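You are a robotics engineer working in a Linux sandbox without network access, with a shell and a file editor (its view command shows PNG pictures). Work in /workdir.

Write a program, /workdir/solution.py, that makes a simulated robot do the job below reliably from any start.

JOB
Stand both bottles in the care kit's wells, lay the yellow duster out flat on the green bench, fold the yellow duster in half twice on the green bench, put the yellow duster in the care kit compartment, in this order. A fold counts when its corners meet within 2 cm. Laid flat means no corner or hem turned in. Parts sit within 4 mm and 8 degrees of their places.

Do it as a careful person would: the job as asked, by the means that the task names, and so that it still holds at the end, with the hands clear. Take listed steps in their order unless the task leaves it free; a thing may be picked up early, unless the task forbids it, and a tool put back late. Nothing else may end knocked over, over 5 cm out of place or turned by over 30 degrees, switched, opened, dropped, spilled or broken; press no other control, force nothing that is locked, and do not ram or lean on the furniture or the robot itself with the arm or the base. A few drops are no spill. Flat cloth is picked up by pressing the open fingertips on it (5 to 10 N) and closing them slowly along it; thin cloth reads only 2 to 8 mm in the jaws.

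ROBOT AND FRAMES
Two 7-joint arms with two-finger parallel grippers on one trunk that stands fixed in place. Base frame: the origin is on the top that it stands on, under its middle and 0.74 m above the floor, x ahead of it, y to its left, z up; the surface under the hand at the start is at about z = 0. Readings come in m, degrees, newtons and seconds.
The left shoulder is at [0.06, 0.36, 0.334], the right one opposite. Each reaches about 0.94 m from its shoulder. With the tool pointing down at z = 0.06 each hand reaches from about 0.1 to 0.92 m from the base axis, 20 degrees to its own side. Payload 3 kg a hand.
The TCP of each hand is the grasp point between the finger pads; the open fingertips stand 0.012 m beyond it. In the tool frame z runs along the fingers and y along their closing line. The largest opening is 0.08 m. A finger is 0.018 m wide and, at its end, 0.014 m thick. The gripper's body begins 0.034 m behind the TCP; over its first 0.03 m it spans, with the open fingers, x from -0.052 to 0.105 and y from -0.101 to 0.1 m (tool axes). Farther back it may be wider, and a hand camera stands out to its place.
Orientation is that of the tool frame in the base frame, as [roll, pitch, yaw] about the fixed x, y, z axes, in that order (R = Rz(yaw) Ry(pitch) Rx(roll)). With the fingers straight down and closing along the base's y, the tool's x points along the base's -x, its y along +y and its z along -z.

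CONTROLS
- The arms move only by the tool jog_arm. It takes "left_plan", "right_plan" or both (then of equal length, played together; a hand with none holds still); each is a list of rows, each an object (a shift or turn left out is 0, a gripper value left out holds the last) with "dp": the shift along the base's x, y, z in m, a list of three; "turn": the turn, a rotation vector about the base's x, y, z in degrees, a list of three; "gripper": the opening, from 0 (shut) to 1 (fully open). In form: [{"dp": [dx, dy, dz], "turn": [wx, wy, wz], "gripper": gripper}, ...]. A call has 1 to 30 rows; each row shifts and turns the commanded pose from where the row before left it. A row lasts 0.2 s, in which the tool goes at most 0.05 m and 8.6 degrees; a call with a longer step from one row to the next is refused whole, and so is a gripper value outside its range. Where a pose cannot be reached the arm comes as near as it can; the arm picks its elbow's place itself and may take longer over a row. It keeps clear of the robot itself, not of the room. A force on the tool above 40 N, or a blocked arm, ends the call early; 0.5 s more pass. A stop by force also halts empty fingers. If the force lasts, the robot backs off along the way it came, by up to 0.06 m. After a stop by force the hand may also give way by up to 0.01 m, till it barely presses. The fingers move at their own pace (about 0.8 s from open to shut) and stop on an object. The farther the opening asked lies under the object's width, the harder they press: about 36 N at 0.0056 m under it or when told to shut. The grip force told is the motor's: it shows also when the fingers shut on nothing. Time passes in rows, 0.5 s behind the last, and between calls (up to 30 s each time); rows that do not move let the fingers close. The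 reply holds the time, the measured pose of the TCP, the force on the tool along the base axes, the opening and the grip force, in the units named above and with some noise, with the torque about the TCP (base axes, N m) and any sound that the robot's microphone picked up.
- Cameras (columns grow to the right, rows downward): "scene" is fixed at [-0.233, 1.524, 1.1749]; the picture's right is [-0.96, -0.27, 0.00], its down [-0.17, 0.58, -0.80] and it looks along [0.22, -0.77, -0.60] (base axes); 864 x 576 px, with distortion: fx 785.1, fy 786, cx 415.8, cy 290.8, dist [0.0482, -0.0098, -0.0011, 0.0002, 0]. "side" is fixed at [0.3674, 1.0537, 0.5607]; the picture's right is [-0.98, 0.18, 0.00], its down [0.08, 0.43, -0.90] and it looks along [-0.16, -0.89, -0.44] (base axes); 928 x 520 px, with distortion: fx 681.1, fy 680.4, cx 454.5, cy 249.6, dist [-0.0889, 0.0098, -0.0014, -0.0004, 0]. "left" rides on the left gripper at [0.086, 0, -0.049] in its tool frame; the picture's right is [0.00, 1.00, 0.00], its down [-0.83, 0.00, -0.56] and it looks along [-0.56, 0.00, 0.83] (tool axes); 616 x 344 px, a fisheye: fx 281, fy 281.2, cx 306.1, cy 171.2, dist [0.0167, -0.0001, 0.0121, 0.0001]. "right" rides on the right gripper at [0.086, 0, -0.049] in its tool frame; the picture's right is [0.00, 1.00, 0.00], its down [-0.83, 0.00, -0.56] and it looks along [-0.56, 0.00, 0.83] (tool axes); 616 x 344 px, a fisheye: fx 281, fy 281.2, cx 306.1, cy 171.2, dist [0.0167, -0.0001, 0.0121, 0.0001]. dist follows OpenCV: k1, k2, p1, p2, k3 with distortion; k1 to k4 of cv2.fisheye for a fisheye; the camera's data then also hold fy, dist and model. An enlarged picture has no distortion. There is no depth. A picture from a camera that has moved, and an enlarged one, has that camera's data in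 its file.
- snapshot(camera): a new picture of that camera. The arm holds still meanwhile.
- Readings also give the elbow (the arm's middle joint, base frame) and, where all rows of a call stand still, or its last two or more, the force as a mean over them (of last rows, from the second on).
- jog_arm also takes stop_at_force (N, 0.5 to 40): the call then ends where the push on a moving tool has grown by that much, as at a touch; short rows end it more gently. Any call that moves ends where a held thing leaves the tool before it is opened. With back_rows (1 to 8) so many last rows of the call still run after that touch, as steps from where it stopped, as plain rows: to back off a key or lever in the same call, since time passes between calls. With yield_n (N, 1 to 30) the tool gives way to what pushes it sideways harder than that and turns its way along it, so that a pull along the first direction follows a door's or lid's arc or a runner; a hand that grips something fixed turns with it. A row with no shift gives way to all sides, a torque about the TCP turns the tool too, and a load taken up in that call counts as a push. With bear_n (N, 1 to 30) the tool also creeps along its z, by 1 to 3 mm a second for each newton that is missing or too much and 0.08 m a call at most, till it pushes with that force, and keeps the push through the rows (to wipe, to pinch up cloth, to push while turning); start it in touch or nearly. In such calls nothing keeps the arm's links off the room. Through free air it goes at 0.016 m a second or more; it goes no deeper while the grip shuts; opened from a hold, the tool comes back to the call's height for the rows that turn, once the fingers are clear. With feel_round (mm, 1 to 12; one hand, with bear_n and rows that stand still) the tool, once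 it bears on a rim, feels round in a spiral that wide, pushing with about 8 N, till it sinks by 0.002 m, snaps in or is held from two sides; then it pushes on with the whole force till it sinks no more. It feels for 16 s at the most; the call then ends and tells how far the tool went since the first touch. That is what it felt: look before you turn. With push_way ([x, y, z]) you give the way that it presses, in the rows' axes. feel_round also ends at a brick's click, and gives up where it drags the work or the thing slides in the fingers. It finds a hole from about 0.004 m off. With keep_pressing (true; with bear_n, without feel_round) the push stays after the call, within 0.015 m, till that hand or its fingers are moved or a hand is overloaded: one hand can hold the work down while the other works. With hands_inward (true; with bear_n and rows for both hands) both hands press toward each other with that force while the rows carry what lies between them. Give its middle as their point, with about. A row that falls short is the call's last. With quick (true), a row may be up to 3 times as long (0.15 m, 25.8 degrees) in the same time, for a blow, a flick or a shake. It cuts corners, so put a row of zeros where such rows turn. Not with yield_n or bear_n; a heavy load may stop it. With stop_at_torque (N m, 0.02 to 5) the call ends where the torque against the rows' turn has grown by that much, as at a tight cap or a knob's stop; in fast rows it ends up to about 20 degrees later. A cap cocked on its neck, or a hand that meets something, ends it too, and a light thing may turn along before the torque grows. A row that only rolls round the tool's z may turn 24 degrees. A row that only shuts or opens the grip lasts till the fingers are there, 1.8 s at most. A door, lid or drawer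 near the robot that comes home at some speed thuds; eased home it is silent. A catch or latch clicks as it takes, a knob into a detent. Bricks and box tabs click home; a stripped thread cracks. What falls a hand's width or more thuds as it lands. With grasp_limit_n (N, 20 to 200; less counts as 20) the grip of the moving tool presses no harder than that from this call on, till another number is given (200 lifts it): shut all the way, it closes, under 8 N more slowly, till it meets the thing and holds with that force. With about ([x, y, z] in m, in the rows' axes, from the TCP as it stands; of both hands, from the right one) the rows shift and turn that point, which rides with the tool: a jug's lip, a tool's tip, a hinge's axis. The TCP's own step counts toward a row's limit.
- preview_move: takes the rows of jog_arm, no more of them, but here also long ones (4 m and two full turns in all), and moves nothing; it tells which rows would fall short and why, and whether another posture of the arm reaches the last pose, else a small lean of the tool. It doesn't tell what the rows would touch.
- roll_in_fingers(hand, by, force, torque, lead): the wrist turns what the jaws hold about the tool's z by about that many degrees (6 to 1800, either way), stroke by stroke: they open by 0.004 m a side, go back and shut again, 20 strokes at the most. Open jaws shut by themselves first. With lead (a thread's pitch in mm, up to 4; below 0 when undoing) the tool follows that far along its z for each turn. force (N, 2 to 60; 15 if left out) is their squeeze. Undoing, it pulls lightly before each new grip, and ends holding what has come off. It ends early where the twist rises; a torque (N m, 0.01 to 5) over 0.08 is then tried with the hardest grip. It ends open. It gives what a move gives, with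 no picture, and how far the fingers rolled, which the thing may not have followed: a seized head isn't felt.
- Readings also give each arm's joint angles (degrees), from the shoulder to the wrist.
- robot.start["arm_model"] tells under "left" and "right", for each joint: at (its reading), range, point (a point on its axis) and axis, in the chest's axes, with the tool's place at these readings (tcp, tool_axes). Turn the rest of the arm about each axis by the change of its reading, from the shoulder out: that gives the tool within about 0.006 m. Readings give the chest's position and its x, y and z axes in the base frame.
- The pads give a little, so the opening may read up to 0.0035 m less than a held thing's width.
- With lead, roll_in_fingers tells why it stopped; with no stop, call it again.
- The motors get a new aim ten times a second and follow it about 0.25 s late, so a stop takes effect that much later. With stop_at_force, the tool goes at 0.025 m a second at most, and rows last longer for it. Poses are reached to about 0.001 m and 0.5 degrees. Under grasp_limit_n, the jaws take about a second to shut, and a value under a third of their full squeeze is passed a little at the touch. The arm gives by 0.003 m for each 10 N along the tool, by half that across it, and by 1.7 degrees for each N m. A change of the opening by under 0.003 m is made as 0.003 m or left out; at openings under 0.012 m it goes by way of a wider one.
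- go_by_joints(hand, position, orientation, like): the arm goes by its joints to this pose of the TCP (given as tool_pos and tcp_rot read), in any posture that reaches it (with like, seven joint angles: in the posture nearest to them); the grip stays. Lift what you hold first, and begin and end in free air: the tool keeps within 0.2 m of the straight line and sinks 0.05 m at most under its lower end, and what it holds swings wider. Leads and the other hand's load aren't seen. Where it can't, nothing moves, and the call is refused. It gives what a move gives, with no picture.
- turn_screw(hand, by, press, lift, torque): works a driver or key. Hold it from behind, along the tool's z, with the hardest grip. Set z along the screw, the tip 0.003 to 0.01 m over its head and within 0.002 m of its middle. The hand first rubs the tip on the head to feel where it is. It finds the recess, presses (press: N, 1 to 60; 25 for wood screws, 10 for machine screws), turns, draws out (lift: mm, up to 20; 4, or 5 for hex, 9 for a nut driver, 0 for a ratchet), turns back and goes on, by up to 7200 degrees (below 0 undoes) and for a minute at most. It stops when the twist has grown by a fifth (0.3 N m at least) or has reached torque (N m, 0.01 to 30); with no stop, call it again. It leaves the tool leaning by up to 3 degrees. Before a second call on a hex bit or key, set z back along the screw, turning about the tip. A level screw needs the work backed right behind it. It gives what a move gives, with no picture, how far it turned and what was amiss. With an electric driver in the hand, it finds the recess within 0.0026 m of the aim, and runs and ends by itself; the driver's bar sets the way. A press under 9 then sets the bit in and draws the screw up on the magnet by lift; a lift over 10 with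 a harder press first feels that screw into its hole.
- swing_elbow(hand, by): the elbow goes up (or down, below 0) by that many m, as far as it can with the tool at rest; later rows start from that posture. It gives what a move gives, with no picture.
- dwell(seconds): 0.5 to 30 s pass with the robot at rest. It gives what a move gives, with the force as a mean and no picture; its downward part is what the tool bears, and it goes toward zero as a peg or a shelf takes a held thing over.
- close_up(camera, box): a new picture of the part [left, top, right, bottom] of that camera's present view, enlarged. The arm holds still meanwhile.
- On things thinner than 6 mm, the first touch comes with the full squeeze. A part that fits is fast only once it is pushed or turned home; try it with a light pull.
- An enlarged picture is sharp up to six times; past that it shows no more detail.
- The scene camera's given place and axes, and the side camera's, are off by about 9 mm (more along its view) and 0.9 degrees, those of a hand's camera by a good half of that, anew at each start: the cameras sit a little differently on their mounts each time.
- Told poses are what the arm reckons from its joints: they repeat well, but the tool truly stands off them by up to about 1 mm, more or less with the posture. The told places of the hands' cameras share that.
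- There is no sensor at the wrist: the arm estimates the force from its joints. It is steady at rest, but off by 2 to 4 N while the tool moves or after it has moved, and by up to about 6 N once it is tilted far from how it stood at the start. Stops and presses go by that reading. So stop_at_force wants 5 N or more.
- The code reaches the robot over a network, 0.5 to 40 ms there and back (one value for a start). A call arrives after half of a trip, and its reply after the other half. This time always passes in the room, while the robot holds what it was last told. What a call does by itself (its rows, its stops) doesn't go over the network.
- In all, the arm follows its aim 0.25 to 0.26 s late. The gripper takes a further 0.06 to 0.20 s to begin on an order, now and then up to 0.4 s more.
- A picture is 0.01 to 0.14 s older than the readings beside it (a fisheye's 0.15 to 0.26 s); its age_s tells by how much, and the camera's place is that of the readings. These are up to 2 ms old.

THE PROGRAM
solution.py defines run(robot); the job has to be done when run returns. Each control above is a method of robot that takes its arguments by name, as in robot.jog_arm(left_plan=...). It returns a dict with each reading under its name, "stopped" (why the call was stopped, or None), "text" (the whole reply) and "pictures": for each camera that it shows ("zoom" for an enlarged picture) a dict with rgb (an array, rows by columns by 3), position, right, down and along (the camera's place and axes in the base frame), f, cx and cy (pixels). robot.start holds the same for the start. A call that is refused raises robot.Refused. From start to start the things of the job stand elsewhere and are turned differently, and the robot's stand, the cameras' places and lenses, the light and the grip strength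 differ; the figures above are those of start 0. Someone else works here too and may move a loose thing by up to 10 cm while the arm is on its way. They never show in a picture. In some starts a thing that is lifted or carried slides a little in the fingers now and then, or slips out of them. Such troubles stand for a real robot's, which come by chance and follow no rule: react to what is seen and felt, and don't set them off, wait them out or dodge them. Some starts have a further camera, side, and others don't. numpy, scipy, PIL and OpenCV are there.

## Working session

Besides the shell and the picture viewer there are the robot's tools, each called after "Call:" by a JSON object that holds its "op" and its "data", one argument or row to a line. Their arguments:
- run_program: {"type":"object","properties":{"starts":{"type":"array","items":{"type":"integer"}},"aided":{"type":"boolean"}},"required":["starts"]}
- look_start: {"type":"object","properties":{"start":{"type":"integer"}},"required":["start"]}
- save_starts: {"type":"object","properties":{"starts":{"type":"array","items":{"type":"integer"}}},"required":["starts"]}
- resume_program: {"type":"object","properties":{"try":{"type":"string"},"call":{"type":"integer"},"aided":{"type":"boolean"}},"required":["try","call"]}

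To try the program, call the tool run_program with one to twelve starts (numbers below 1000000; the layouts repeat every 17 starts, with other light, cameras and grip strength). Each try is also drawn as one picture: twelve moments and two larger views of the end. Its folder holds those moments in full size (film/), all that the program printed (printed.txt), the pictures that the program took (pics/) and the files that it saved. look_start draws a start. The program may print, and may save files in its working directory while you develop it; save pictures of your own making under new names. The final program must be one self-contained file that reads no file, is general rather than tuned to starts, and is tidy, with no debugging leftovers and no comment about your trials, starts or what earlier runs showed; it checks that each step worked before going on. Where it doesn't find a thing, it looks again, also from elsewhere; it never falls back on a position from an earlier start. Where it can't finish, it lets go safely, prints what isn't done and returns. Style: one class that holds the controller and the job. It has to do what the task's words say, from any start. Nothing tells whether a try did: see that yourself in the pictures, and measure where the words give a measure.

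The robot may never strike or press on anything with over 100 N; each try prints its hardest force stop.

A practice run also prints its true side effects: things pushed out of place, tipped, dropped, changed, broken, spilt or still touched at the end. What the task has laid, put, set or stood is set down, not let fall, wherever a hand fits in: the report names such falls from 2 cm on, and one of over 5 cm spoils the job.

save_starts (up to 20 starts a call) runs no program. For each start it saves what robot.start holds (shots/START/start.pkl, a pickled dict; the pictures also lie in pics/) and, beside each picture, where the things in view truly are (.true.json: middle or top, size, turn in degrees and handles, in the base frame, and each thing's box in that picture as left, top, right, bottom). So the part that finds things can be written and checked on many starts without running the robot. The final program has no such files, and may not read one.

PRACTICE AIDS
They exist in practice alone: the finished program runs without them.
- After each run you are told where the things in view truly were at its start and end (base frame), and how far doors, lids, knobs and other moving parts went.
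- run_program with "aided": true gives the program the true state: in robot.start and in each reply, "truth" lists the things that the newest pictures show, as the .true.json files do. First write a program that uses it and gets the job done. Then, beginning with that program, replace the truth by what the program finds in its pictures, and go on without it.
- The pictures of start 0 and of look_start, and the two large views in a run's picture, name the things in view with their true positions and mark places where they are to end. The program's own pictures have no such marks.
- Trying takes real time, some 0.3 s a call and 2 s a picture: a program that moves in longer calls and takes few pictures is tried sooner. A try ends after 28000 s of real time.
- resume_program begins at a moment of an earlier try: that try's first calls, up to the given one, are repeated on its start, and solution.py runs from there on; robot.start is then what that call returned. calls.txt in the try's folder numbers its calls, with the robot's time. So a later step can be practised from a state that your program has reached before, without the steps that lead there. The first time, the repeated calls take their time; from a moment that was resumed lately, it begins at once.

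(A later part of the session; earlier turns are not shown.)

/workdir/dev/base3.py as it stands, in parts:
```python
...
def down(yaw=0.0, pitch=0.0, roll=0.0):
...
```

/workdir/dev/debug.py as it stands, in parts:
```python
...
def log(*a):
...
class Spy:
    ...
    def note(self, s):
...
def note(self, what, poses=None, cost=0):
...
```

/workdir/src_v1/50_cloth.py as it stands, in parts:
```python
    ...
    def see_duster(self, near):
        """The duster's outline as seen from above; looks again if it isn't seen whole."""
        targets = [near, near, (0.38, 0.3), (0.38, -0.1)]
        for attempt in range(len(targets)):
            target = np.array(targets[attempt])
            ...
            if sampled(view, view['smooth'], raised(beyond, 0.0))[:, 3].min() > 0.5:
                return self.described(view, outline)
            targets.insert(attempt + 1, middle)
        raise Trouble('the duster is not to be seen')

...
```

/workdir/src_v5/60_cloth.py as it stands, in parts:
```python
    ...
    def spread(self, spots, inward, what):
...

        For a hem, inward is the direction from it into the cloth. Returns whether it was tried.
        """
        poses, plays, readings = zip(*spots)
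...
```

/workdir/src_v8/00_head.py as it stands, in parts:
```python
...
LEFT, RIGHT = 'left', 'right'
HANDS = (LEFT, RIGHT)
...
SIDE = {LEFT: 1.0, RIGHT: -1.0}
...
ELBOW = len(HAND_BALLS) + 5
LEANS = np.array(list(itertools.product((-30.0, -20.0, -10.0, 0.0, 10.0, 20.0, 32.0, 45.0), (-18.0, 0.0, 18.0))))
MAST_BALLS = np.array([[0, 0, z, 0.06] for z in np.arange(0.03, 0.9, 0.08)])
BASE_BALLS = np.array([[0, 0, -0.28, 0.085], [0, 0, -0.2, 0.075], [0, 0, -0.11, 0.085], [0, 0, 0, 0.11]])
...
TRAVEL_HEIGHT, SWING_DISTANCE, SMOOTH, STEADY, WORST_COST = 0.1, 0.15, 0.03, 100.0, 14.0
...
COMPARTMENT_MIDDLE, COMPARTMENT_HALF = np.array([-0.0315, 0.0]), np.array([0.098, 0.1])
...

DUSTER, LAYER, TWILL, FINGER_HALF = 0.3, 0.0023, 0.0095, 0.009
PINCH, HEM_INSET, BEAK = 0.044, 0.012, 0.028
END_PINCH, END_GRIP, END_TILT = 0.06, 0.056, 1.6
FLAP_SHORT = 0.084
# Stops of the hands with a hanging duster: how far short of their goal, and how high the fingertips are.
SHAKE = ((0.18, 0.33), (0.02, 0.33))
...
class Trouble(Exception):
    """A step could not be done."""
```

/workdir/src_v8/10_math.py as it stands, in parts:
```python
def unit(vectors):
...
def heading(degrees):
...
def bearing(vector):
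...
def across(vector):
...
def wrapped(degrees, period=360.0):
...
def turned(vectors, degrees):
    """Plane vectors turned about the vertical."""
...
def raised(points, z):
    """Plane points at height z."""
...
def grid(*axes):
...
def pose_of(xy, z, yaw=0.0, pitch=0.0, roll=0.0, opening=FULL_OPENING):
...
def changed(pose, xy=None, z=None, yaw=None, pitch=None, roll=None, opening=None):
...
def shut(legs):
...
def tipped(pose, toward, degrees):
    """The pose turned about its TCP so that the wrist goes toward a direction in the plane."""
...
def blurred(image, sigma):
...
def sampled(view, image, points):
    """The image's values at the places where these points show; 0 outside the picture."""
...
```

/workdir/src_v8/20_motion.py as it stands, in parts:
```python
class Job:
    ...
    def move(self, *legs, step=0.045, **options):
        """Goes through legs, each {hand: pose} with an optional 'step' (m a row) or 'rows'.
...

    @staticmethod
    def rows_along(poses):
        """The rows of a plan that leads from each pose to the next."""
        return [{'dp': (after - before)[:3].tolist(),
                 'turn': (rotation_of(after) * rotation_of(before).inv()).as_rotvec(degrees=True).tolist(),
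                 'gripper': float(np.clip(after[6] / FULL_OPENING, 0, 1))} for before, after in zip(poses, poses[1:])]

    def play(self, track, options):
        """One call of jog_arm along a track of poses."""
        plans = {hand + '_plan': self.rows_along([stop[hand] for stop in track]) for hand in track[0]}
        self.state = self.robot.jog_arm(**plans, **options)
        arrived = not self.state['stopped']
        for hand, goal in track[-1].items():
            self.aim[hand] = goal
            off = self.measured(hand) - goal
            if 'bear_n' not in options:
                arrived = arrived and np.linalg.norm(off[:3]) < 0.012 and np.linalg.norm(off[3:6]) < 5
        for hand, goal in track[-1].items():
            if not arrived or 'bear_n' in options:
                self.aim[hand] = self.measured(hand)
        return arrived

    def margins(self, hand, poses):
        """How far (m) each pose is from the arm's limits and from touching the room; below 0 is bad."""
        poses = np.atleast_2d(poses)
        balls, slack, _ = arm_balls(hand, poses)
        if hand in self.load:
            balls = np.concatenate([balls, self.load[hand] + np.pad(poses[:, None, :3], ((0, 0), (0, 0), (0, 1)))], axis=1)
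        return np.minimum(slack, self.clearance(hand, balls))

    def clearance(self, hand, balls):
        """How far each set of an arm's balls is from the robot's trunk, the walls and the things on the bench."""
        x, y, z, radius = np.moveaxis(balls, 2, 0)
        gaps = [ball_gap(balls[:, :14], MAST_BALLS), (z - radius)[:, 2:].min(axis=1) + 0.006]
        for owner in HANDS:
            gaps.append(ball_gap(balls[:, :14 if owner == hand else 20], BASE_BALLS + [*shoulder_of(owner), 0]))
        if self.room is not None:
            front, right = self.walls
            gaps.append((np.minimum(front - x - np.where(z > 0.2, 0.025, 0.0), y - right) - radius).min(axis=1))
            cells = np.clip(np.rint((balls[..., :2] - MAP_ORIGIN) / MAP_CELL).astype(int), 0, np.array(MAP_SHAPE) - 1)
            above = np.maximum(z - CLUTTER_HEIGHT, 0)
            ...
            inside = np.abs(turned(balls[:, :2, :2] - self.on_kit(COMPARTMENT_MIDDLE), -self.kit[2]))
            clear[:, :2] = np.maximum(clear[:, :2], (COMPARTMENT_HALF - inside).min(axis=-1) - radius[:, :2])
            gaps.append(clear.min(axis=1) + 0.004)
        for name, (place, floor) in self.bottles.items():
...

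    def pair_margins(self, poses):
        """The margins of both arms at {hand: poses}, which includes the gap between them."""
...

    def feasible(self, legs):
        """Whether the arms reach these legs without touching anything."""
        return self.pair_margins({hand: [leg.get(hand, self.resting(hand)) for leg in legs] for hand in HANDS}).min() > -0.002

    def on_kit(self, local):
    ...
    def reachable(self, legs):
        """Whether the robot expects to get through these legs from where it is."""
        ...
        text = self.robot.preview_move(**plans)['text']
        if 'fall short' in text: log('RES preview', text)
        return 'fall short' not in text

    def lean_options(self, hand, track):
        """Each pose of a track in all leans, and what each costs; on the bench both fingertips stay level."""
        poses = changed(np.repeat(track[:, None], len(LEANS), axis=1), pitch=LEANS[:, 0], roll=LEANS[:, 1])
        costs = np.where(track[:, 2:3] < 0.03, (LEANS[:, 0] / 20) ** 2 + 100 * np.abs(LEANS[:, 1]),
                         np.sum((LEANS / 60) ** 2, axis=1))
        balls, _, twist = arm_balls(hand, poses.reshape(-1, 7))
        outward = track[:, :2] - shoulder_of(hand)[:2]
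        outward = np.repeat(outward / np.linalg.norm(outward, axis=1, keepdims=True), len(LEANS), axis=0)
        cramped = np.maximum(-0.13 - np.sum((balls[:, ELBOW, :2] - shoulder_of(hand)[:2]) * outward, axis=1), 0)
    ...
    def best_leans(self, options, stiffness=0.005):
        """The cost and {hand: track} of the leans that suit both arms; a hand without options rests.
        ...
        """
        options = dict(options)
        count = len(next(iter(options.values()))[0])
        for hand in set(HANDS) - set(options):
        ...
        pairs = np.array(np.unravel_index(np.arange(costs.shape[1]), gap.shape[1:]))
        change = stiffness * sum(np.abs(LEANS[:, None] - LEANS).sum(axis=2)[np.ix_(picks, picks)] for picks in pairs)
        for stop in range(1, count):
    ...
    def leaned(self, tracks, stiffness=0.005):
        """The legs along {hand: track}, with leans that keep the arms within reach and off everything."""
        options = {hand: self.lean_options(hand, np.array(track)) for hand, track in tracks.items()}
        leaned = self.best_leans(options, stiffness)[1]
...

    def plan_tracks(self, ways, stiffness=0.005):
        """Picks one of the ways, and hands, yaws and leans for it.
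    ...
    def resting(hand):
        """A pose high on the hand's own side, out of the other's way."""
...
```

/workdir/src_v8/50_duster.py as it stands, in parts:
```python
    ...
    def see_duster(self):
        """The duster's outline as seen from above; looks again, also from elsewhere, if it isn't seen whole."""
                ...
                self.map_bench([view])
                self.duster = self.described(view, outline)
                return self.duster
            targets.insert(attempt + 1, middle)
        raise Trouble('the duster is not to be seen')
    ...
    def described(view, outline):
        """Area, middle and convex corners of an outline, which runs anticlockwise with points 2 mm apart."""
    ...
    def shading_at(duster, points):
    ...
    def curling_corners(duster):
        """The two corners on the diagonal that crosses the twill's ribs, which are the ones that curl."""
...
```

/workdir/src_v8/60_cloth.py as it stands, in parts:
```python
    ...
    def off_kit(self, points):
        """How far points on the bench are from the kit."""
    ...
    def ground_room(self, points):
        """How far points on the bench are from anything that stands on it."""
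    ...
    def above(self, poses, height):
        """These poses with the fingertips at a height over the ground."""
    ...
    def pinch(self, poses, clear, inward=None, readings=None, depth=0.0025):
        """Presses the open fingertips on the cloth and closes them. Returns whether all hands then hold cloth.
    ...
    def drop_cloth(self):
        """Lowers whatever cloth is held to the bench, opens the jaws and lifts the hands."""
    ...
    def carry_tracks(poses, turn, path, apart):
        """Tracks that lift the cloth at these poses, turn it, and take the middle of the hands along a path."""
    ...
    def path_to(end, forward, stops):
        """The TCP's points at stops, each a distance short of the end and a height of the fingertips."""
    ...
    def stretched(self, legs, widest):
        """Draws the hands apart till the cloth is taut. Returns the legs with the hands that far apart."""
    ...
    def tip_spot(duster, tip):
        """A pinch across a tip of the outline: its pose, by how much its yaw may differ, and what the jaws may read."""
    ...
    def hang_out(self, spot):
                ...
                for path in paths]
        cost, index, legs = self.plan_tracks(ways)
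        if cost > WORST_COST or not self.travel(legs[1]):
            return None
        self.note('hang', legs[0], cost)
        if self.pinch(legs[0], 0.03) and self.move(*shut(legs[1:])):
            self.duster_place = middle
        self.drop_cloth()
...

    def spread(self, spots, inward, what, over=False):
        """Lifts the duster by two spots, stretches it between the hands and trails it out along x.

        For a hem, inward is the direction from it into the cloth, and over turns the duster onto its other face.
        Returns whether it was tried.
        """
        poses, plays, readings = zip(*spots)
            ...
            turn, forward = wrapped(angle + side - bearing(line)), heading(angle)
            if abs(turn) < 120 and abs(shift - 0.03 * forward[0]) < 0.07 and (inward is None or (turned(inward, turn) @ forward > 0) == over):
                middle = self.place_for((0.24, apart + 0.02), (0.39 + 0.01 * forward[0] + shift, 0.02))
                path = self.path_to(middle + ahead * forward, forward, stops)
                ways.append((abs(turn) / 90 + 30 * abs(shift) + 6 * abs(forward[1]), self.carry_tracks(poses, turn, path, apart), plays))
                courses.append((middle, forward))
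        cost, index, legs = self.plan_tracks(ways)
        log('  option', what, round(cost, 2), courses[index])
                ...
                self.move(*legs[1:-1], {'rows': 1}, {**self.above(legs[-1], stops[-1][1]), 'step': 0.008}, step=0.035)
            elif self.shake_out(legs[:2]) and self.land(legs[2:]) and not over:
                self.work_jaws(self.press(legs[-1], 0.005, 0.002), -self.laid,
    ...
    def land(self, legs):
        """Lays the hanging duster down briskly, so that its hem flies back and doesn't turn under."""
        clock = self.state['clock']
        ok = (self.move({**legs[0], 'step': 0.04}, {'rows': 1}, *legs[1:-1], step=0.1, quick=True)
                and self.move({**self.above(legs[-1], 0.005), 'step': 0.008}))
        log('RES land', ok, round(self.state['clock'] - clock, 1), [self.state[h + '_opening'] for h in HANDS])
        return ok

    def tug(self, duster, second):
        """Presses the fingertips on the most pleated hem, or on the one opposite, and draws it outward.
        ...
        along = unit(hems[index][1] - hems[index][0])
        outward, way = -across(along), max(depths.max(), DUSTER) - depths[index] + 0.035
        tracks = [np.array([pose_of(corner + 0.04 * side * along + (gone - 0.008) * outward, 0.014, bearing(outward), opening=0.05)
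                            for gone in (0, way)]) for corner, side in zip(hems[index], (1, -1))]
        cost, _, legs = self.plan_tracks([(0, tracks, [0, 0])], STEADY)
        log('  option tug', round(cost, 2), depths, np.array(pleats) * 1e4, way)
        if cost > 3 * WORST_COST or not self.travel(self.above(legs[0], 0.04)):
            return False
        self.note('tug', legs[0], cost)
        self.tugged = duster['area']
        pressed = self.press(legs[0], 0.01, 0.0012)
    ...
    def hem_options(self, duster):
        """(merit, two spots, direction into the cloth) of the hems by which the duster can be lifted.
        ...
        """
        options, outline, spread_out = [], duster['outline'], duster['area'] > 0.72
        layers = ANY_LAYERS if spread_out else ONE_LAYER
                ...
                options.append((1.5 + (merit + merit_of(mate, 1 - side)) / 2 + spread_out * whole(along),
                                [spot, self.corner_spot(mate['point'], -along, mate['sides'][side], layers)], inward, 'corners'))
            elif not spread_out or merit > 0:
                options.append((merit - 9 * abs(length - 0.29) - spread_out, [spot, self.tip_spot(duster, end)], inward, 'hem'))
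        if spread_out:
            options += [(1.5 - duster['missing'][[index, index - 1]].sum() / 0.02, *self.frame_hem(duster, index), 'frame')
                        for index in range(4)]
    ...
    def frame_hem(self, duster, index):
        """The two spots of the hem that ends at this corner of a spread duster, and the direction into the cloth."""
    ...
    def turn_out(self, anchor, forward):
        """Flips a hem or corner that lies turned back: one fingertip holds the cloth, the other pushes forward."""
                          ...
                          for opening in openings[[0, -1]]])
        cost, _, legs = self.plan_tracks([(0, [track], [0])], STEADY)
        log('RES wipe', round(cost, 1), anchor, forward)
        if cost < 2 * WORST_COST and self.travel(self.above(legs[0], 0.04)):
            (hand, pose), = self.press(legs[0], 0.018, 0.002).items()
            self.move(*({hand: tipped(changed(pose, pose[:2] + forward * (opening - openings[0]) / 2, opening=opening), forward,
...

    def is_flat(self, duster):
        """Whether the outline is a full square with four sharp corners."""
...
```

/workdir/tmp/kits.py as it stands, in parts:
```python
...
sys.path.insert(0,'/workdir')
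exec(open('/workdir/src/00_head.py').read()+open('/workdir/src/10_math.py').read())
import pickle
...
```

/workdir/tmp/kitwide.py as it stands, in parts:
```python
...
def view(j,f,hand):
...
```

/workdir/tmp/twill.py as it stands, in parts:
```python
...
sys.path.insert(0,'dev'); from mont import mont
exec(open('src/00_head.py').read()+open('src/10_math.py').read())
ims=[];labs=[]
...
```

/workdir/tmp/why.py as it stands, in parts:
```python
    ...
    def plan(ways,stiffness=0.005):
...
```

View /workdir/tmp/a.png

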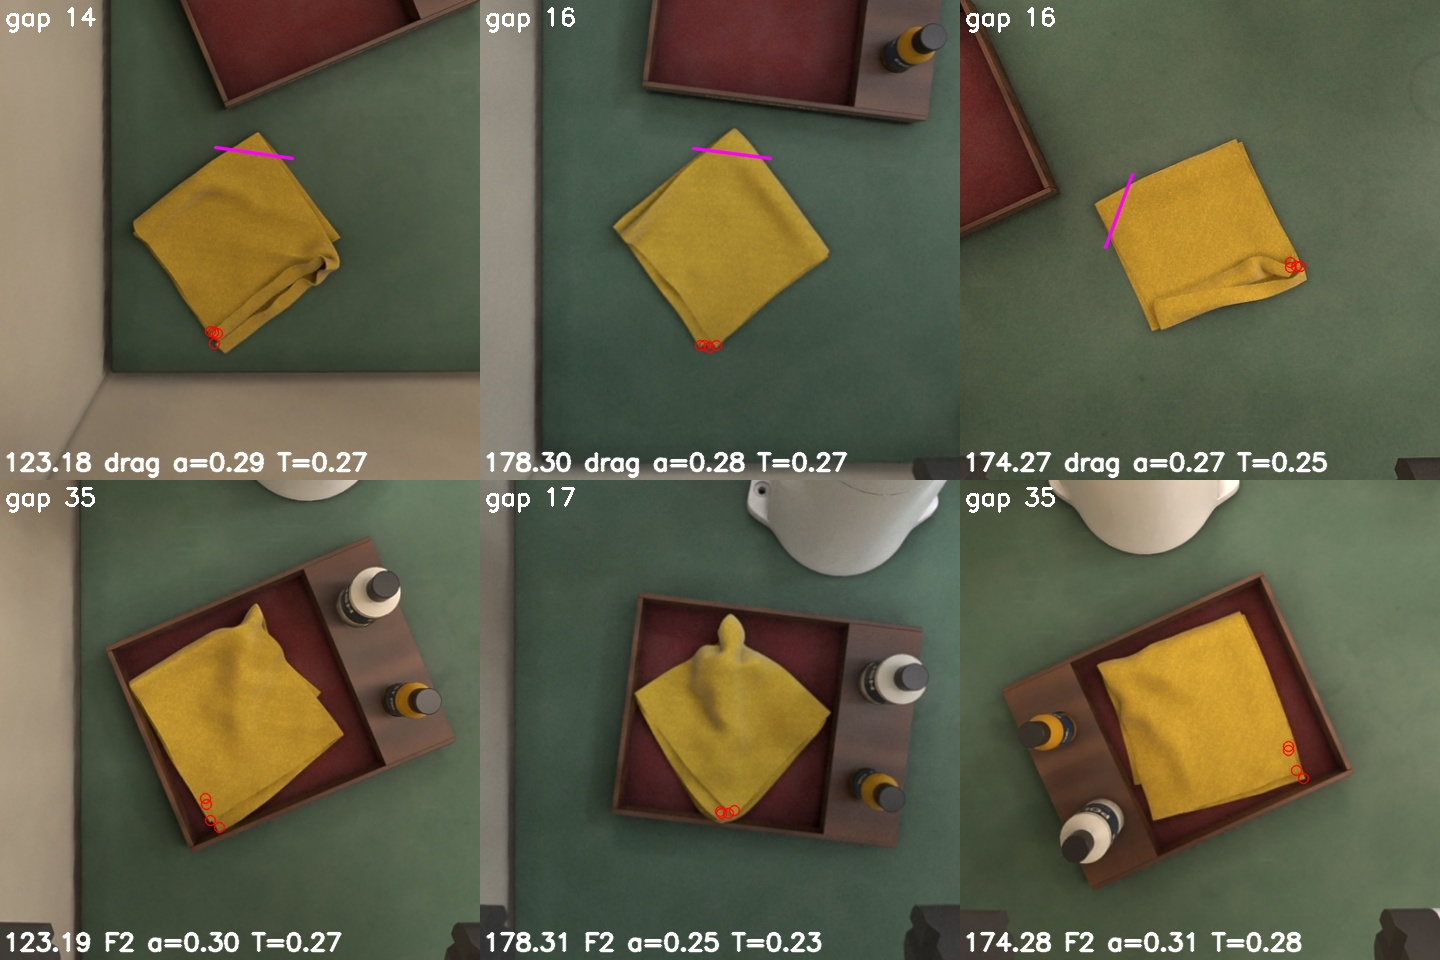

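```bash
cd /workdir && python3 - <<'EOF'
import re
def sub(path, old, new, count=1):
    s=open(path).read()
    assert s.count(old)>=1, (path, old[:60])
    if count==1: assert s.count(old)==1, (path, old[:60], s.count(old))
    open(path,'w').write(s.replace(old,new))

H='src/00_head.py'
sub(H,"""LEANS = np.array(list(itertools.product((-30.0, -20.0, -10.0, 0.0, 10.0, 20.0, 32.0, 45.0), (-18.0, 0.0, 18.0))))
""","""# The (pitch, roll) from which a hand's lean is picked, when one hand works and when two do.
LEANS = {1: np.array(list(itertools.product(range(-40, 61, 10), range(-30, 31, 15))), float),
         2: np.array(list(itertools.product((-30, -20, -10, 0, 10, 20, 32, 45), (-18, 0, 18))), float)}
""")
sub(H,"""DUSTER, LAYER, TWILL, FINGER_HALF = 0.3, 0.0023, 0.0095, 0.009
PINCH, HEM_INSET, BEAK = 0.044, 0.012, 0.028
END_PINCH, END_GRIP, END_TILT = 0.06, 0.056, 1.6
FLAP_SHORT = 0.084
""","""DUSTER, LAYER, TWILL, FINGER_HALF = 0.315, 0.0023, 0.0095, 0.009
PINCH, WIDE_PINCH, HEM_INSET, BEAK, SWEEP = 0.044, 0.074, 0.012, 0.028, 0.048
""")

M='src/20_motion.py'
sub(M,"""            clear[:, :2] = np.maximum(clear[:, :2], (COMPARTMENT_HALF - inside).min(axis=-1) - radius[:, :2])
""","""            clear[:, :2] = np.maximum(clear[:, :2], (COMPARTMENT_HALF - inside).min(axis=(1, 2))[:, None] - radius[:, :2])
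""")
sub(M,"""    def feasible(self, legs):
        \"\"\"Whether the arms reach these legs without touching anything.\"\"\"
        return self.pair_margins({hand: [leg.get(hand, self.resting(hand)) for leg in legs] for hand in HANDS}).min() > -0.002
""","""    def feasible(self, legs, allowance=0.002):
        \"\"\"Whether the arms reach these legs without touching anything.\"\"\"
        tracks = {hand: [leg.get(hand, self.resting(hand)) for leg in legs] for hand in HANDS}
        return self.pair_margins(tracks).min() > -allowance
""")
sub(M,"""        if 'fall short' in text: log('RES preview', text)
        return 'fall short' not in text
""","""        log('RES preview' if 'fall short' in text else '  preview', text)
        return 'fall short' not in text
""")
sub(M,"""    def lean_options(self, hand, track):
        \"\"\"Each pose of a track in all leans, and what each costs; on the bench both fingertips stay level.\"\"\"
        poses = changed(np.repeat(track[:, None], len(LEANS), axis=1), pitch=LEANS[:, 0], roll=LEANS[:, 1])
        costs = np.where(track[:, 2:3] < 0.03, (LEANS[:, 0] / 20) ** 2 + 100 * np.abs(LEANS[:, 1]),
                         np.sum((LEANS / 60) ** 2, axis=1))
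""","""    def lean_options(self, hand, track, leans):
        \"\"\"Each pose of a track in all leans, and what each costs; on the bench both fingertips stay level.\"\"\"
        poses = changed(np.repeat(track[:, None], len(leans), axis=1), pitch=leans[:, 0], roll=leans[:, 1])
        costs = np.where(track[:, 2:3] < 0.03, (leans[:, 0] / 20) ** 2 + 100 * np.abs(leans[:, 1]),
                         np.sum((leans / 60) ** 2, axis=1))
""")
sub(M,"len(LEANS), axis=0)","len(leans), axis=0)")
sub(M,"""        options = dict(options)
        count =""","""        options, leans = dict(options), LEANS[len(options)]
        count =""")
sub(M,"np.abs(LEANS[:, None] - LEANS)","np.abs(leans[:, None] - leans)")
sub(M,"self.lean_options(hand, np.array(track)) for","self.lean_options(hand, np.array(track), LEANS[len(tracks)]) for")
s=open(M).read()
a=s.index("    def plan_tracks("); b=s.index("    @staticmethod\n    def resting(")
s=s[:a]+'''    def plans_for(self, ways, stiffness=0.005):
        """Yields plans for these ways, the cheapest first, with hands, yaws and leans picked.

        A way is (cost, tracks, plays): one or two tracks of upright poses, and by how many degrees the yaw of
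        each may differ. A plan is the cost, the way's index, and the legs, whose hands come in the tracks' order.
        """
        candidates, ready = [], []
        for index, (cost, tracks, plays) in enumerate(ways):
            options = [{hand: [] for hand in HANDS} for _ in tracks]
            for (number, track), hand in itertools.product(enumerate(tracks), HANDS):
                for flip, play in itertools.product(range(-360, 361, 180), {-plays[number], 0, plays[number]}):
                    yaws = track[:, 3] + flip + play
                    if np.abs(yaws).max() < 200:
                        option = self.lean_options(hand, changed(track, yaw=yaws), LEANS[len(tracks)])
                        crossing = np.maximum(-SIDE[hand] * track[:, 1], 0)
                        crossing = 4 * crossing.mean() + 60 * max(crossing.max() - 0.17, 0)
                        options[number][hand].append((abs(play) / 60 + np.abs(yaws).mean() / 200 + crossing, option))
            for hands in itertools.permutations(HANDS, len(tracks)):
                for choice in itertools.product(*(option[hand] for option, hand in zip(options, hands))):
                    extra = cost + sum(part[0] for part in choice)
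                    bound = extra + sum(part[1][1].min(axis=1).sum() for part in choice)
                    candidates.append((bound, extra, index, {hand: part[1] for hand, part in zip(hands, choice)}))
        for bound, extra, index, options in sorted(candidates, key=lambda candidate: candidate[0])[:24]:
            while ready and ready[0][0] <= bound:
                yield ready.pop(0)
            cost, tracks = self.best_leans(options, stiffness)
            ready.append((cost + extra, index, [dict(zip(options, poses)) for poses in zip(*map(tracks.get, options))]))
            ready.sort(key=lambda plan: plan[0])
        yield from ready

    def approach(self, plans, limit, checked=1):
        """Goes above the start of the first plan that costs less than limit and whose first legs the robot reaches.

        Returns its index and legs, or None for both.
        """
        for cost, index, legs in itertools.islice(plans, 4):
            log('  option', round(cost, 1), index, legs[0])
            if cost > limit:
                break
            if self.travel(self.above(legs[0], 0.05)) and self.reachable(legs[:checked]):
                self.note(legs[0], cost)
                return index, legs
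        return None, None

'''+s[b:]
open(M,'w').write(s)

D='src/50_duster.py'
sub(D,"""                self.duster = self.described(view, outline)
                return self.duster
""","""                return self.described(view, outline)
""")
s=open(D).read()
a=s.index("    @staticmethod\n    def described("); b=s.index("    @staticmethod\n    def shading_at(")
s=s[:a]+'''    def described(self, view, outline):
        """The duster's measures, from its outline and from the shading within it.

        Its frame is the least rectangle around it; its quad follows the edges near each corner of that.
        """
        area = cv2.contourArea(outline.astype(np.float32), True)
        outline = outline if area > 0 else outline[::-1]
        outline = np.mean([np.roll(outline, shift, axis=0) for shift in (-1, 0, 1)], axis=0)
        length = np.cumsum(np.linalg.norm(outline - np.roll(outline, 1, axis=0), axis=1))
        steps = np.arange(0, length[-1], 0.002)
        outline = np.column_stack([np.interp(steps, length, column, period=length[-1]) for column in outline.T])
        colours = view['smooth'][..., :3]
        shading = np.linalg.norm(blurred(colours, 0.5) - blurred(colours, 2.5), axis=2)
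        view['shading'] = (shading / np.linalg.norm(colours, axis=2).clip(0.05)).astype(np.float32)
        frame = cv2.boxPoints(cv2.minAreaRect(outline.astype(np.float32))).astype(float)
        frame = frame if cv2.contourArea(frame.astype(np.float32), True) > 0 else frame[::-1]
        size = np.sort(np.linalg.norm(frame[:2] - frame[1:3], axis=1))
        quad = np.zeros((4, 2))
        for index, point in enumerate(frame):
            sides = unit(frame[[index - 1, index - 3]] - point)
            local = (outline - point) @ sides.T
            bands = [local[(np.abs(local[:, 1 - axis] - 0.035) < 0.02) & (local[:, axis] < 0.04), axis] for axis in (0, 1)]
            quad[index] = point + np.array([np.median(band) if len(band) else 0.04 for band in bands]) @ sides
        edges = np.roll(quad, -1, axis=0) - quad
        depth = np.min([(outline - start) @ across(unit(edge)) for start, edge in zip(quad, edges)], axis=0)
        u, v = np.meshgrid(*[np.linspace(0.025, 0.975, 200)] * 2, indexing='ij')
        points = np.dstack([(1 - u) * (1 - v), u * (1 - v), u * v, (1 - u) * v]) @ quad
        light = sampled(view, np.log(colours[..., :2].mean(axis=2) + 0.02), raised(points, 0.002))
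        return dict(view=view, outline=outline, area=abs(area) / DUSTER ** 2, fill=abs(area) / size.prod(), frame=frame,
                    size=size, middle=frame.mean(axis=0), quad=quad, sides=np.linalg.norm(edges, axis=1),
                    missing=np.linalg.norm(outline[:, None] - quad, axis=2).min(axis=0), waviness=np.abs(depth).max(),
                    relief=np.abs(blurred(light, 1.5) - blurred(light, 9)).max(), corners=self.corners_of(view, outline))

    @staticmethod
    def corners_of(view, outline):
        """The convex corners of an outline, which runs anticlockwise with points 2 mm apart.

        A corner's merit, and that of its hems, is the log odds of its being the duster's own rather than a fold:
        a fold is rounded, and so is shaded differently from the cloth beside it.
        """
        count = len(outline)
        before, after = (np.roll(outline, shift, axis=0) - outline for shift in (8, -8))
        angles = (np.degrees(np.arctan2(*before.T[::-1]) - np.arctan2(*after.T[::-1]))) % 360
        inward = unit(np.roll(outline, -3, axis=0) - np.roll(outline, 3, axis=0))[:, None, ::-1] * [-1, 1]
        bands = sampled(view, np.log(view['smooth'][..., :2].clip(0.02)).mean(axis=2),
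                        raised(outline[:, None] + inward * np.array([[2, 3, 4, 12, 15, 18]]).T / 1000, 0.002))
        rounding = np.abs(bands[:, :3].mean(axis=1) - bands[:, 3:].mean(axis=1))
        corners = []
        for index in np.flatnonzero((angles < 135) & (angles <= np.min(
                [np.roll(angles, shift) for shift in range(-7, 8)], axis=0))):
            lines, runs, shades = [], [], []
            for way in (1, -1):
                points = outline[(index + way * np.arange(3, count // 2)) % count]
                run = 8
                while run < min(len(points), 160):
                    off = (points[:run] - points[0]) @ across(unit(points[run] - points[0]))
                    bend = unit(points[run] - points[run - 5]) @ unit(points[run - 5] - points[max(run - 25, 0)])
                    if np.abs(off).max() > 0.002 + 0.00008 * run or bend < 0.8:
                        break
                    run += 1
                near = points[:int(np.clip(run - 3, 6, 25))]
                direction = np.linalg.svd(near - near.mean(axis=0))[2][0]
                lines.append((near.mean(axis=0), direction * np.sign(direction @ (near[-1] - near[0]))))
                runs.append(points[max(run - 3, 0)])
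                shades.append([rounding[(index + way * np.arange(6, end)) % count].mean() for end in (22, run)])
            (first, along), (second, back) = lines
            angle = (bearing(back) - bearing(along)) % 360
            point = outline[index]
            if 30 < angle < 150:
                point = first + along * ((second - first) @ across(back)) / (along @ across(back))
            blunt = np.linalg.norm(outline - point, axis=1).min()
            near, whole = np.transpose(shades)
            corners.append(dict(tip=outline[index], point=point if blunt < 0.012 else outline[index],
                                merit=-0.9 * np.log(near.sum() + 0.003) - 0.04 * abs(angle - 90) - 1.5,
                                hems=-0.55 * np.log(whole + 0.003) - 200 * blunt - 0.7, sides=(along, back), ends=runs,
                                runs=np.linalg.norm(np.array(runs) - point, axis=1)))
        return corners

'''+s[b:]
open(D,'w').write(s)

C='src/60_cloth.py'
sub(C,"""        cost, index, legs = self.plan_tracks(ways)
        if cost > WORST_COST or not self.travel(legs[1]):
            return None
        self.note('hang', legs[0], cost)
""","""        index, legs = self.approach(self.plans_for(ways), WORST_COST)
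        if not legs:
            return None
""")
sub(C,"def spread(self, spots, inward, what, over=False):","def spread(self, spots, inward):")
sub(C,"""        For a hem, inward is the direction from it into the cloth, and over turns the duster onto its other face.
        Returns whether it was tried.
""","""        For a hem, inward is the direction from it into the cloth. Returns whether it was tried.
""")
sub(C,"""            if abs(turn) < 120 and abs(shift - 0.03 * forward[0]) < 0.07 and (inward is None or (turned(inward, turn) @ forward > 0) == over):
""","""            trails = inward is None or turned(inward, turn) @ forward < 0
            if trails and abs(turn) < 120 and abs(shift - 0.03 * forward[0]) < 0.07:
""")
sub(C,"""                ways.append((abs(turn) / 90 + 30 * abs(shift) + 6 * abs(forward[1]), self.carry_tracks(poses, turn, path, apart), plays))
""","""                ways.append((abs(turn) / 90 + 30 * abs(shift) + 6 * abs(forward[1]),
                             self.carry_tracks(poses, turn, path, apart), plays))
""")
sub(C,"""        cost, index, legs = self.plan_tracks(ways)
        log('  option', what, round(cost, 2), courses[index])
        if cost > WORST_COST or not self.travel(legs[1]):
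            return False
        self.note(what, legs[0], cost)
""","""        index, legs = self.approach(self.plans_for(ways), WORST_COST)
        if not legs:
            return False
""")
sub(C,"and self.land(legs[2:]) and not over:","and self.land(legs[2:]):")
sub(C,"""        clock = self.state['clock']
        ok = (self.move({**legs[0], 'step': 0.04}, {'rows': 1}, *legs[1:-1], step=0.1, quick=True)
                and self.move({**self.above(legs[-1], 0.005), 'step': 0.008}))
        log('RES land', ok, round(self.state['clock'] - clock, 1), [self.state[h + '_opening'] for h in HANDS])
        return ok
""","""        return (self.move({**legs[0], 'step': 0.04}, {'rows': 1}, *legs[1:-1], step=0.1, quick=True)
                and self.move({**self.above(legs[-1], 0.005), 'step': 0.008}))
""")
sub(C,"""        cost, _, legs = self.plan_tracks([(0, tracks, [0, 0])], STEADY)
        log('  option tug', round(cost, 2), depths, np.array(pleats) * 1e4, way)
        if cost > 3 * WORST_COST or not self.travel(self.above(legs[0], 0.04)):
            return False
        self.note('tug', legs[0], cost)
""","""        legs = self.approach(self.plans_for([(0, tracks, [0, 0])], STEADY), 3 * WORST_COST)[1]
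        if not legs:
            return False
""")
sub(C,"max(depths.max(), DUSTER) - depths[index] + 0.035","max(depths.max(), DUSTER - 0.01) - depths[index] + 0.035")
sub(C,"duster['area'] > 0.72","duster['area'] > 0.65")
sub(C,", inward, 'corners'))",", inward))"); sub(C,", inward, 'hem'))",", inward))"); sub(C,"*self.frame_hem(duster, index), 'frame')","*self.frame_hem(duster, index))")
sub(C,"""        cost, _, legs = self.plan_tracks([(0, [track], [0])], STEADY)
        log('RES wipe', round(cost, 1), anchor, forward)
        if cost < 2 * WORST_COST and self.travel(self.above(legs[0], 0.04)):
""","""        legs = self.approach(self.plans_for([(0, [track], [0])], STEADY), 2 * WORST_COST)[1]
        if legs:
""")
s=open(C).read()
a=s.index("    def is_flat("); 
s=s[:a]+'''    @staticmethod
    def is_flat(duster, leeway):
        """Whether the duster is a full, smooth square with straight hems and four sharp corners."""
        log('flat?', leeway, duster['sides'], duster['waviness'], duster['missing'], duster['relief'])
        return (DUSTER - duster['sides'].min() < min(0.007 * leeway, 0.011) and duster['waviness'] < 0.0052 * leeway
                and duster['missing'].max() < min(0.0072 * leeway, 0.009) and duster['relief'] < 0.11 * leeway ** 2)

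    def touch_up(self, duster, tried):
        """Mends a nearly flat duster by a means that isn't yet in the list of those tried. Returns whether there was one.

        A turned corner is wiped out, and a pleat is tugged out.
        """
        if duster['area'] < 0.62 or duster['fill'] < 0.84:
            return False
        for index in np.argsort(-duster['missing']):
            corner, outward = duster['quad'][index], unit(duster['quad'][index] - duster['middle'])
            way = tuple(np.sign(turned(outward, 20)))
            if 0.0072 <= duster['missing'][index] < 0.035 and way not in tried:
                tried.append(way)
                self.turn_out(corner - (2 * duster['missing'][index] + 0.03) * outward, outward)
                return True
        while duster['missing'].max() < 0.011 and tried.count('tug') < 2:
            tried.append('tug')
            if self.tug(duster, tried.count('tug') == 2 and duster['area'] < self.tugged + 0.018):
                return True
        return False

    def lay_flat(self):
        """Lifts the duster and trails it out, by ever better spots, till it lies flat.

        Hung by any spot it shows a corner, hung by that the opposite one, and spread by both a hem.
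        """
        best, stalled, hangs, tried, held, leeway = 0.0, 0, 0, [], np.array([0.4, -0.5]), 1.0
        for _ in range(80):
            duster = self.see_duster()
            if self.is_flat(duster, leeway):
                return duster
            leeway = min(leeway + 0.04 * (duster['area'] > 0.94), 1.5)
            if self.touch_up(duster, tried):
                continue
            tried = []
            best, stalled = (duster['area'], 0) if duster['area'] > min(best + 0.045, 0.73) else (best, stalled + 1)
            outline = duster['outline'][::2]
            apart = np.linalg.norm(outline[:, None] - outline, axis=2)
            tips = [self.tip_spot(duster, outline[index]) for index in np.unravel_index(np.argmax(apart), apart.shape)]
            options = [option for option in self.hem_options(duster) if option[0] > stalled - 0.3 or duster['area'] > 0.73]
            options = sorted(options, key=lambda option: self.chance.normal(-option[0], 0.25))[:4]
            if hangs and apart.max() > 0.365 - 0.02 * hangs:
                options.append((0, tips, None))
            log('  merits', stalled, [round(o[0], 1) for o in options], np.round([c['merit'] for c in duster['corners']], 1))
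            if stalled < 4 and any(self.spread(*option[1:]) for option in options):
                hangs = 0
                continue
            corners = sorted(duster['corners'], key=lambda corner: -corner['merit'])
            spots = [self.tip_spot(duster, corner['tip']) for corner in corners
                     if corner['merit'] > 0.8 and min(corner['runs']) > 0.03]
            spots = (spots + sorted(tips, key=lambda spot: -np.linalg.norm(spot[0][:2] - held))) * (hangs < 4)
            ends = map(self.hang_out, spots + [self.tip_spot(duster, point) for point in self.chance.choice(outline, 6)])
            held = next((end for end in ends if end is not None), held)
            best, hangs = 0.0, hangs % 4 + 1
        raise Trouble('the duster does not lie flat')
'''
open(C,'w').write(s)
EOF
cat > src/70_fold.py <<'EOF'

    # ------------------------------------------------------------------ folding the duster

    @staticmethod
    def fold_stops(length, ground):
        """Stops on which two halves that hang this long are trailed down briskly, so that their hems don't turn under."""
        travel = 1.25 * length + 0.05
        return [(short, height + ground) for short, height in (
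            (travel, length + 0.045), (travel, length + 0.016), (travel - 0.07, length - 0.02),
            (travel - 0.13, length - 0.07), (0.057, 0.03), (0.025, 0.012), (0, 0.004))]

    def trail_down(self, legs, forward, release):
        """Lays the hanging halves down, and lets go by (ahead, rise, opening) steps that sweep the crease over."""
        if (self.move({**legs[0], 'step': 0.02}, {'rows': 3}, *legs[1:-1], step=0.1, quick=True)
                and self.move(legs[-1], {'rows': 1}, step=0.02)):
            opened = [{hand: changed(pose, pose[:2] + forward * ahead, pose[2] + rise, opening=opening)
                       for hand, pose in legs[-1].items()} for ahead, rise, opening in release]
            self.move(*opened[:-1], {'rows': 2}, {**opened[-1], 'step': 0.01})
            self.move({hand: changed(pose, z=TRAVEL_HEIGHT) for hand, pose in opened[-1].items()})

    @staticmethod
    def astride(middle, forward, z, pitch, tip=0.0, opening=0.0):
        """Both hands at the long edges of a strip that runs forward, their wrists leaning apart and tipped forward."""
        return {hand: tipped(pose_of(middle + SIDE[hand] * ASTRIDE / 2 * across(forward), z, bearing(forward) - 90 * SIDE[hand],
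                                     pitch, opening=opening), forward, tip) for hand in HANDS}

    def lack_at(self, leg, shifts):
        """By how much the arms lack room with a leg shifted by each of these steps."""
        tracks = {hand: changed(np.tile(pose, (len(shifts), 1)), pose[:2] + shifts) for hand, pose in leg.items()}
        return np.maximum(0.012 - self.pair_margins(tracks), 0)

    def strip_place(self):
        """Where the duster, folded once and lying along x, leaves the arms room for the second fold."""
        middles = grid(np.arange(0.34, 0.44, 0.01), np.arange(-0.02, 0.22, 0.01))
        patch = grid(*[np.linspace(-1, 1, 9)] * 2) * [DUSTER / 2, DUSTER / 4]
        lack = (self.lack_at(self.astride(np.zeros(2), heading(0), 0.014, -18, opening=WIDE_PINCH), middles)
                + np.maximum(0.06 - self.ground_room(middles[:, None] + patch).min(axis=1), 0))
        return middles[np.argmin(np.linalg.norm(middles - (0.41, 0.03), axis=1) + 10 * lack)]

    def fold_once(self, duster):
        """Lifts the duster along its middle, so that its halves hang side by side, and trails them down as one.

        The corner that curls is kept away from the bench in both folds where that can be.
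        Returns the direction from the open edge to the crease.
        """
        middle, stops = self.strip_place(), self.fold_stops((duster['size'].mean() - PINCH) / 2, 2 * LAYER)
        ways, courses, curling = [], [], self.curling_corners(duster) - duster['middle']
        for turns, angle in itertools.product(range(4), (90, 270)):
            corners, forward = np.roll(duster['quad'], turns, axis=0), heading(angle)
            ends = np.array([corners[:2].mean(axis=0), corners[2:].mean(axis=0)])
            ahead = -across(unit(ends[1] - ends[0]))
            turn, points = wrapped(angle - bearing(ahead)), ends + 0.018 * unit(ends[::-1] - ends) - 0.002 * ahead
            beneath = curling[np.argmax(curling @ ahead)]
            if abs(turn) < 135:
                path = self.path_to(middle + forward * (DUSTER / 4 - PINCH / 2), forward, stops)
                near_kit = np.maximum(0.04 - self.off_kit(path[0][:2] + np.outer(np.linspace(-0.5, 0.5, 9), [DUSTER, 0])), 0)
                poses = [pose_of(point, 0.014, bearing(ahead) - 90, opening=PINCH) for point in points]
                cost = abs(turn) / 60 + 100 * near_kit.max() + 4 * (beneath @ self.laid < 0) + 12 * (turned(beneath, turn)[0] < 0)
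                ways.append((cost, self.carry_tracks(poses, turn, path, np.linalg.norm(points[0] - points[1])), [0, 0]))
                courses.append(forward)
        index, legs = self.approach(self.plans_for(ways), 3 * WORST_COST)
        if not legs:
            raise Trouble('the flat duster is out of reach')
        log('RES fold1', middle, courses[index], 'curling', curling + duster['middle'], 'laid', self.laid, ways[index][0])
        if self.pinch(legs[0], 0.016) and self.move(*shut(legs[1:3]), step=0.012) and self.move(*shut(legs[3:5]), step=0.025):
            self.duster_place = middle
            legs = self.stretched(shut(legs[5:]), np.linalg.norm(self.aim[LEFT][:2] - self.aim[RIGHT][:2]) + 0.02)
            self.trail_down(legs, courses[index], ((0.008, 0, 0.02), (0.018, 0, 0.04), (0.028, 0, 0.056), (0.04, 0.003, 0.056)))
        self.drop_cloth()
        return courses[index]

    def plan_landing(self, middle, stops):
        """The direction, and the legs, on which both hands have most room to trail the twice folded duster down."""
        ends, plans = grid(np.arange(0.38, 0.54, 0.01), np.arange(-0.1, 0.29, 0.02)), []
        patch = grid(np.linspace(-stops[0][0] - 0.02, SWEEP, 8), np.linspace(-0.27, 0.27, 5) * DUSTER)
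        for angle in range(-30, 31, 10):
            forward = heading(angle)
            points = self.path_to(np.zeros(2), forward, [*stops, (-SWEEP, stops[-1][1])])
            lacks = [self.lack_at(self.astride(point[:2], forward, point[2], -12, 12), ends) for point in points[1:]]
            crowded = np.maximum(0.03 - self.ground_room(ends[:, None] + turned(patch, angle)).min(axis=1), 0)
            costs = 100 * (sum(lacks) + 4 * (lacks[-1] + crowded)) + 2 * np.linalg.norm(ends - middle, axis=1) + abs(angle) / 100
            plans.append((costs.min(), forward, ends[np.argmin(costs)]))
        cost, forward, end = min(plans, key=lambda plan: plan[0])
        log('RES landing', round(cost, 1), forward, end)
        return forward, [self.astride(point[:2], forward, point[2], -12, 12) for point in self.path_to(end, forward, stops)]

    def fold_again(self, strip, crease):
        """Lifts the strip across its middle, and trails both halves down away from the robot.

        Returns the direction from the four corners to the corner where the creases meet.
        """
        by_y = strip['quad'][np.argsort(-strip['quad'][:, 1])]
        edges = np.array([by_y[:2].mean(axis=0), by_y[2:].mean(axis=0)])
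        ahead = -across(unit(edges[0] - edges[1]))
        middle = edges.mean(axis=0) + 0.005 * (crease - ahead)
        poses = self.astride(middle, ahead, 0.014, -18, opening=WIDE_PINCH)
        forward, legs = self.plan_landing(middle, self.fold_stops((strip['size'][1] - WIDE_PINCH) / 2, 4 * LAYER))
        self.note(poses, 0)
        if not self.feasible([poses, *legs], 0.015):
            raise Trouble('there is no room for the second fold')
        low, high = ({hand: changed(pose, z=z, opening=0.0) for hand, pose in poses.items()} for z in (0.11, legs[0][LEFT][2]))
        if (self.travel(self.above(poses, 0.05)) and self.pinch(poses, 0.016, depth=0.003)
                and self.move({**low, 'step': 0.012}, high, legs[0], step=0.02)):
            self.duster_place = (legs[-1][LEFT][:2] + legs[-1][RIGHT][:2]) / 2 - 0.04 * forward
            self.trail_down(legs[1:], forward, ((0.006, 0, 0.024), (SWEEP, 0.002, 0.024)))
        self.drop_cloth()
        return unit(forward + np.sign(crease[1]) * across(forward))
EOF
python3 - <<'EOF'
s=open('/workdir/src/00_head.py').read()
s=s.replace("PINCH, WIDE_PINCH, HEM_INSET, BEAK, SWEEP = 0.044, 0.074, 0.012, 0.028, 0.048\n","PINCH, WIDE_PINCH, HEM_INSET, BEAK, ASTRIDE, SWEEP = 0.044, 0.074, 0.012, 0.028, 0.124, 0.048\n")
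open('/workdir/src/00_head.py','w').write(s)
EOF
```

```text
(no output)
```

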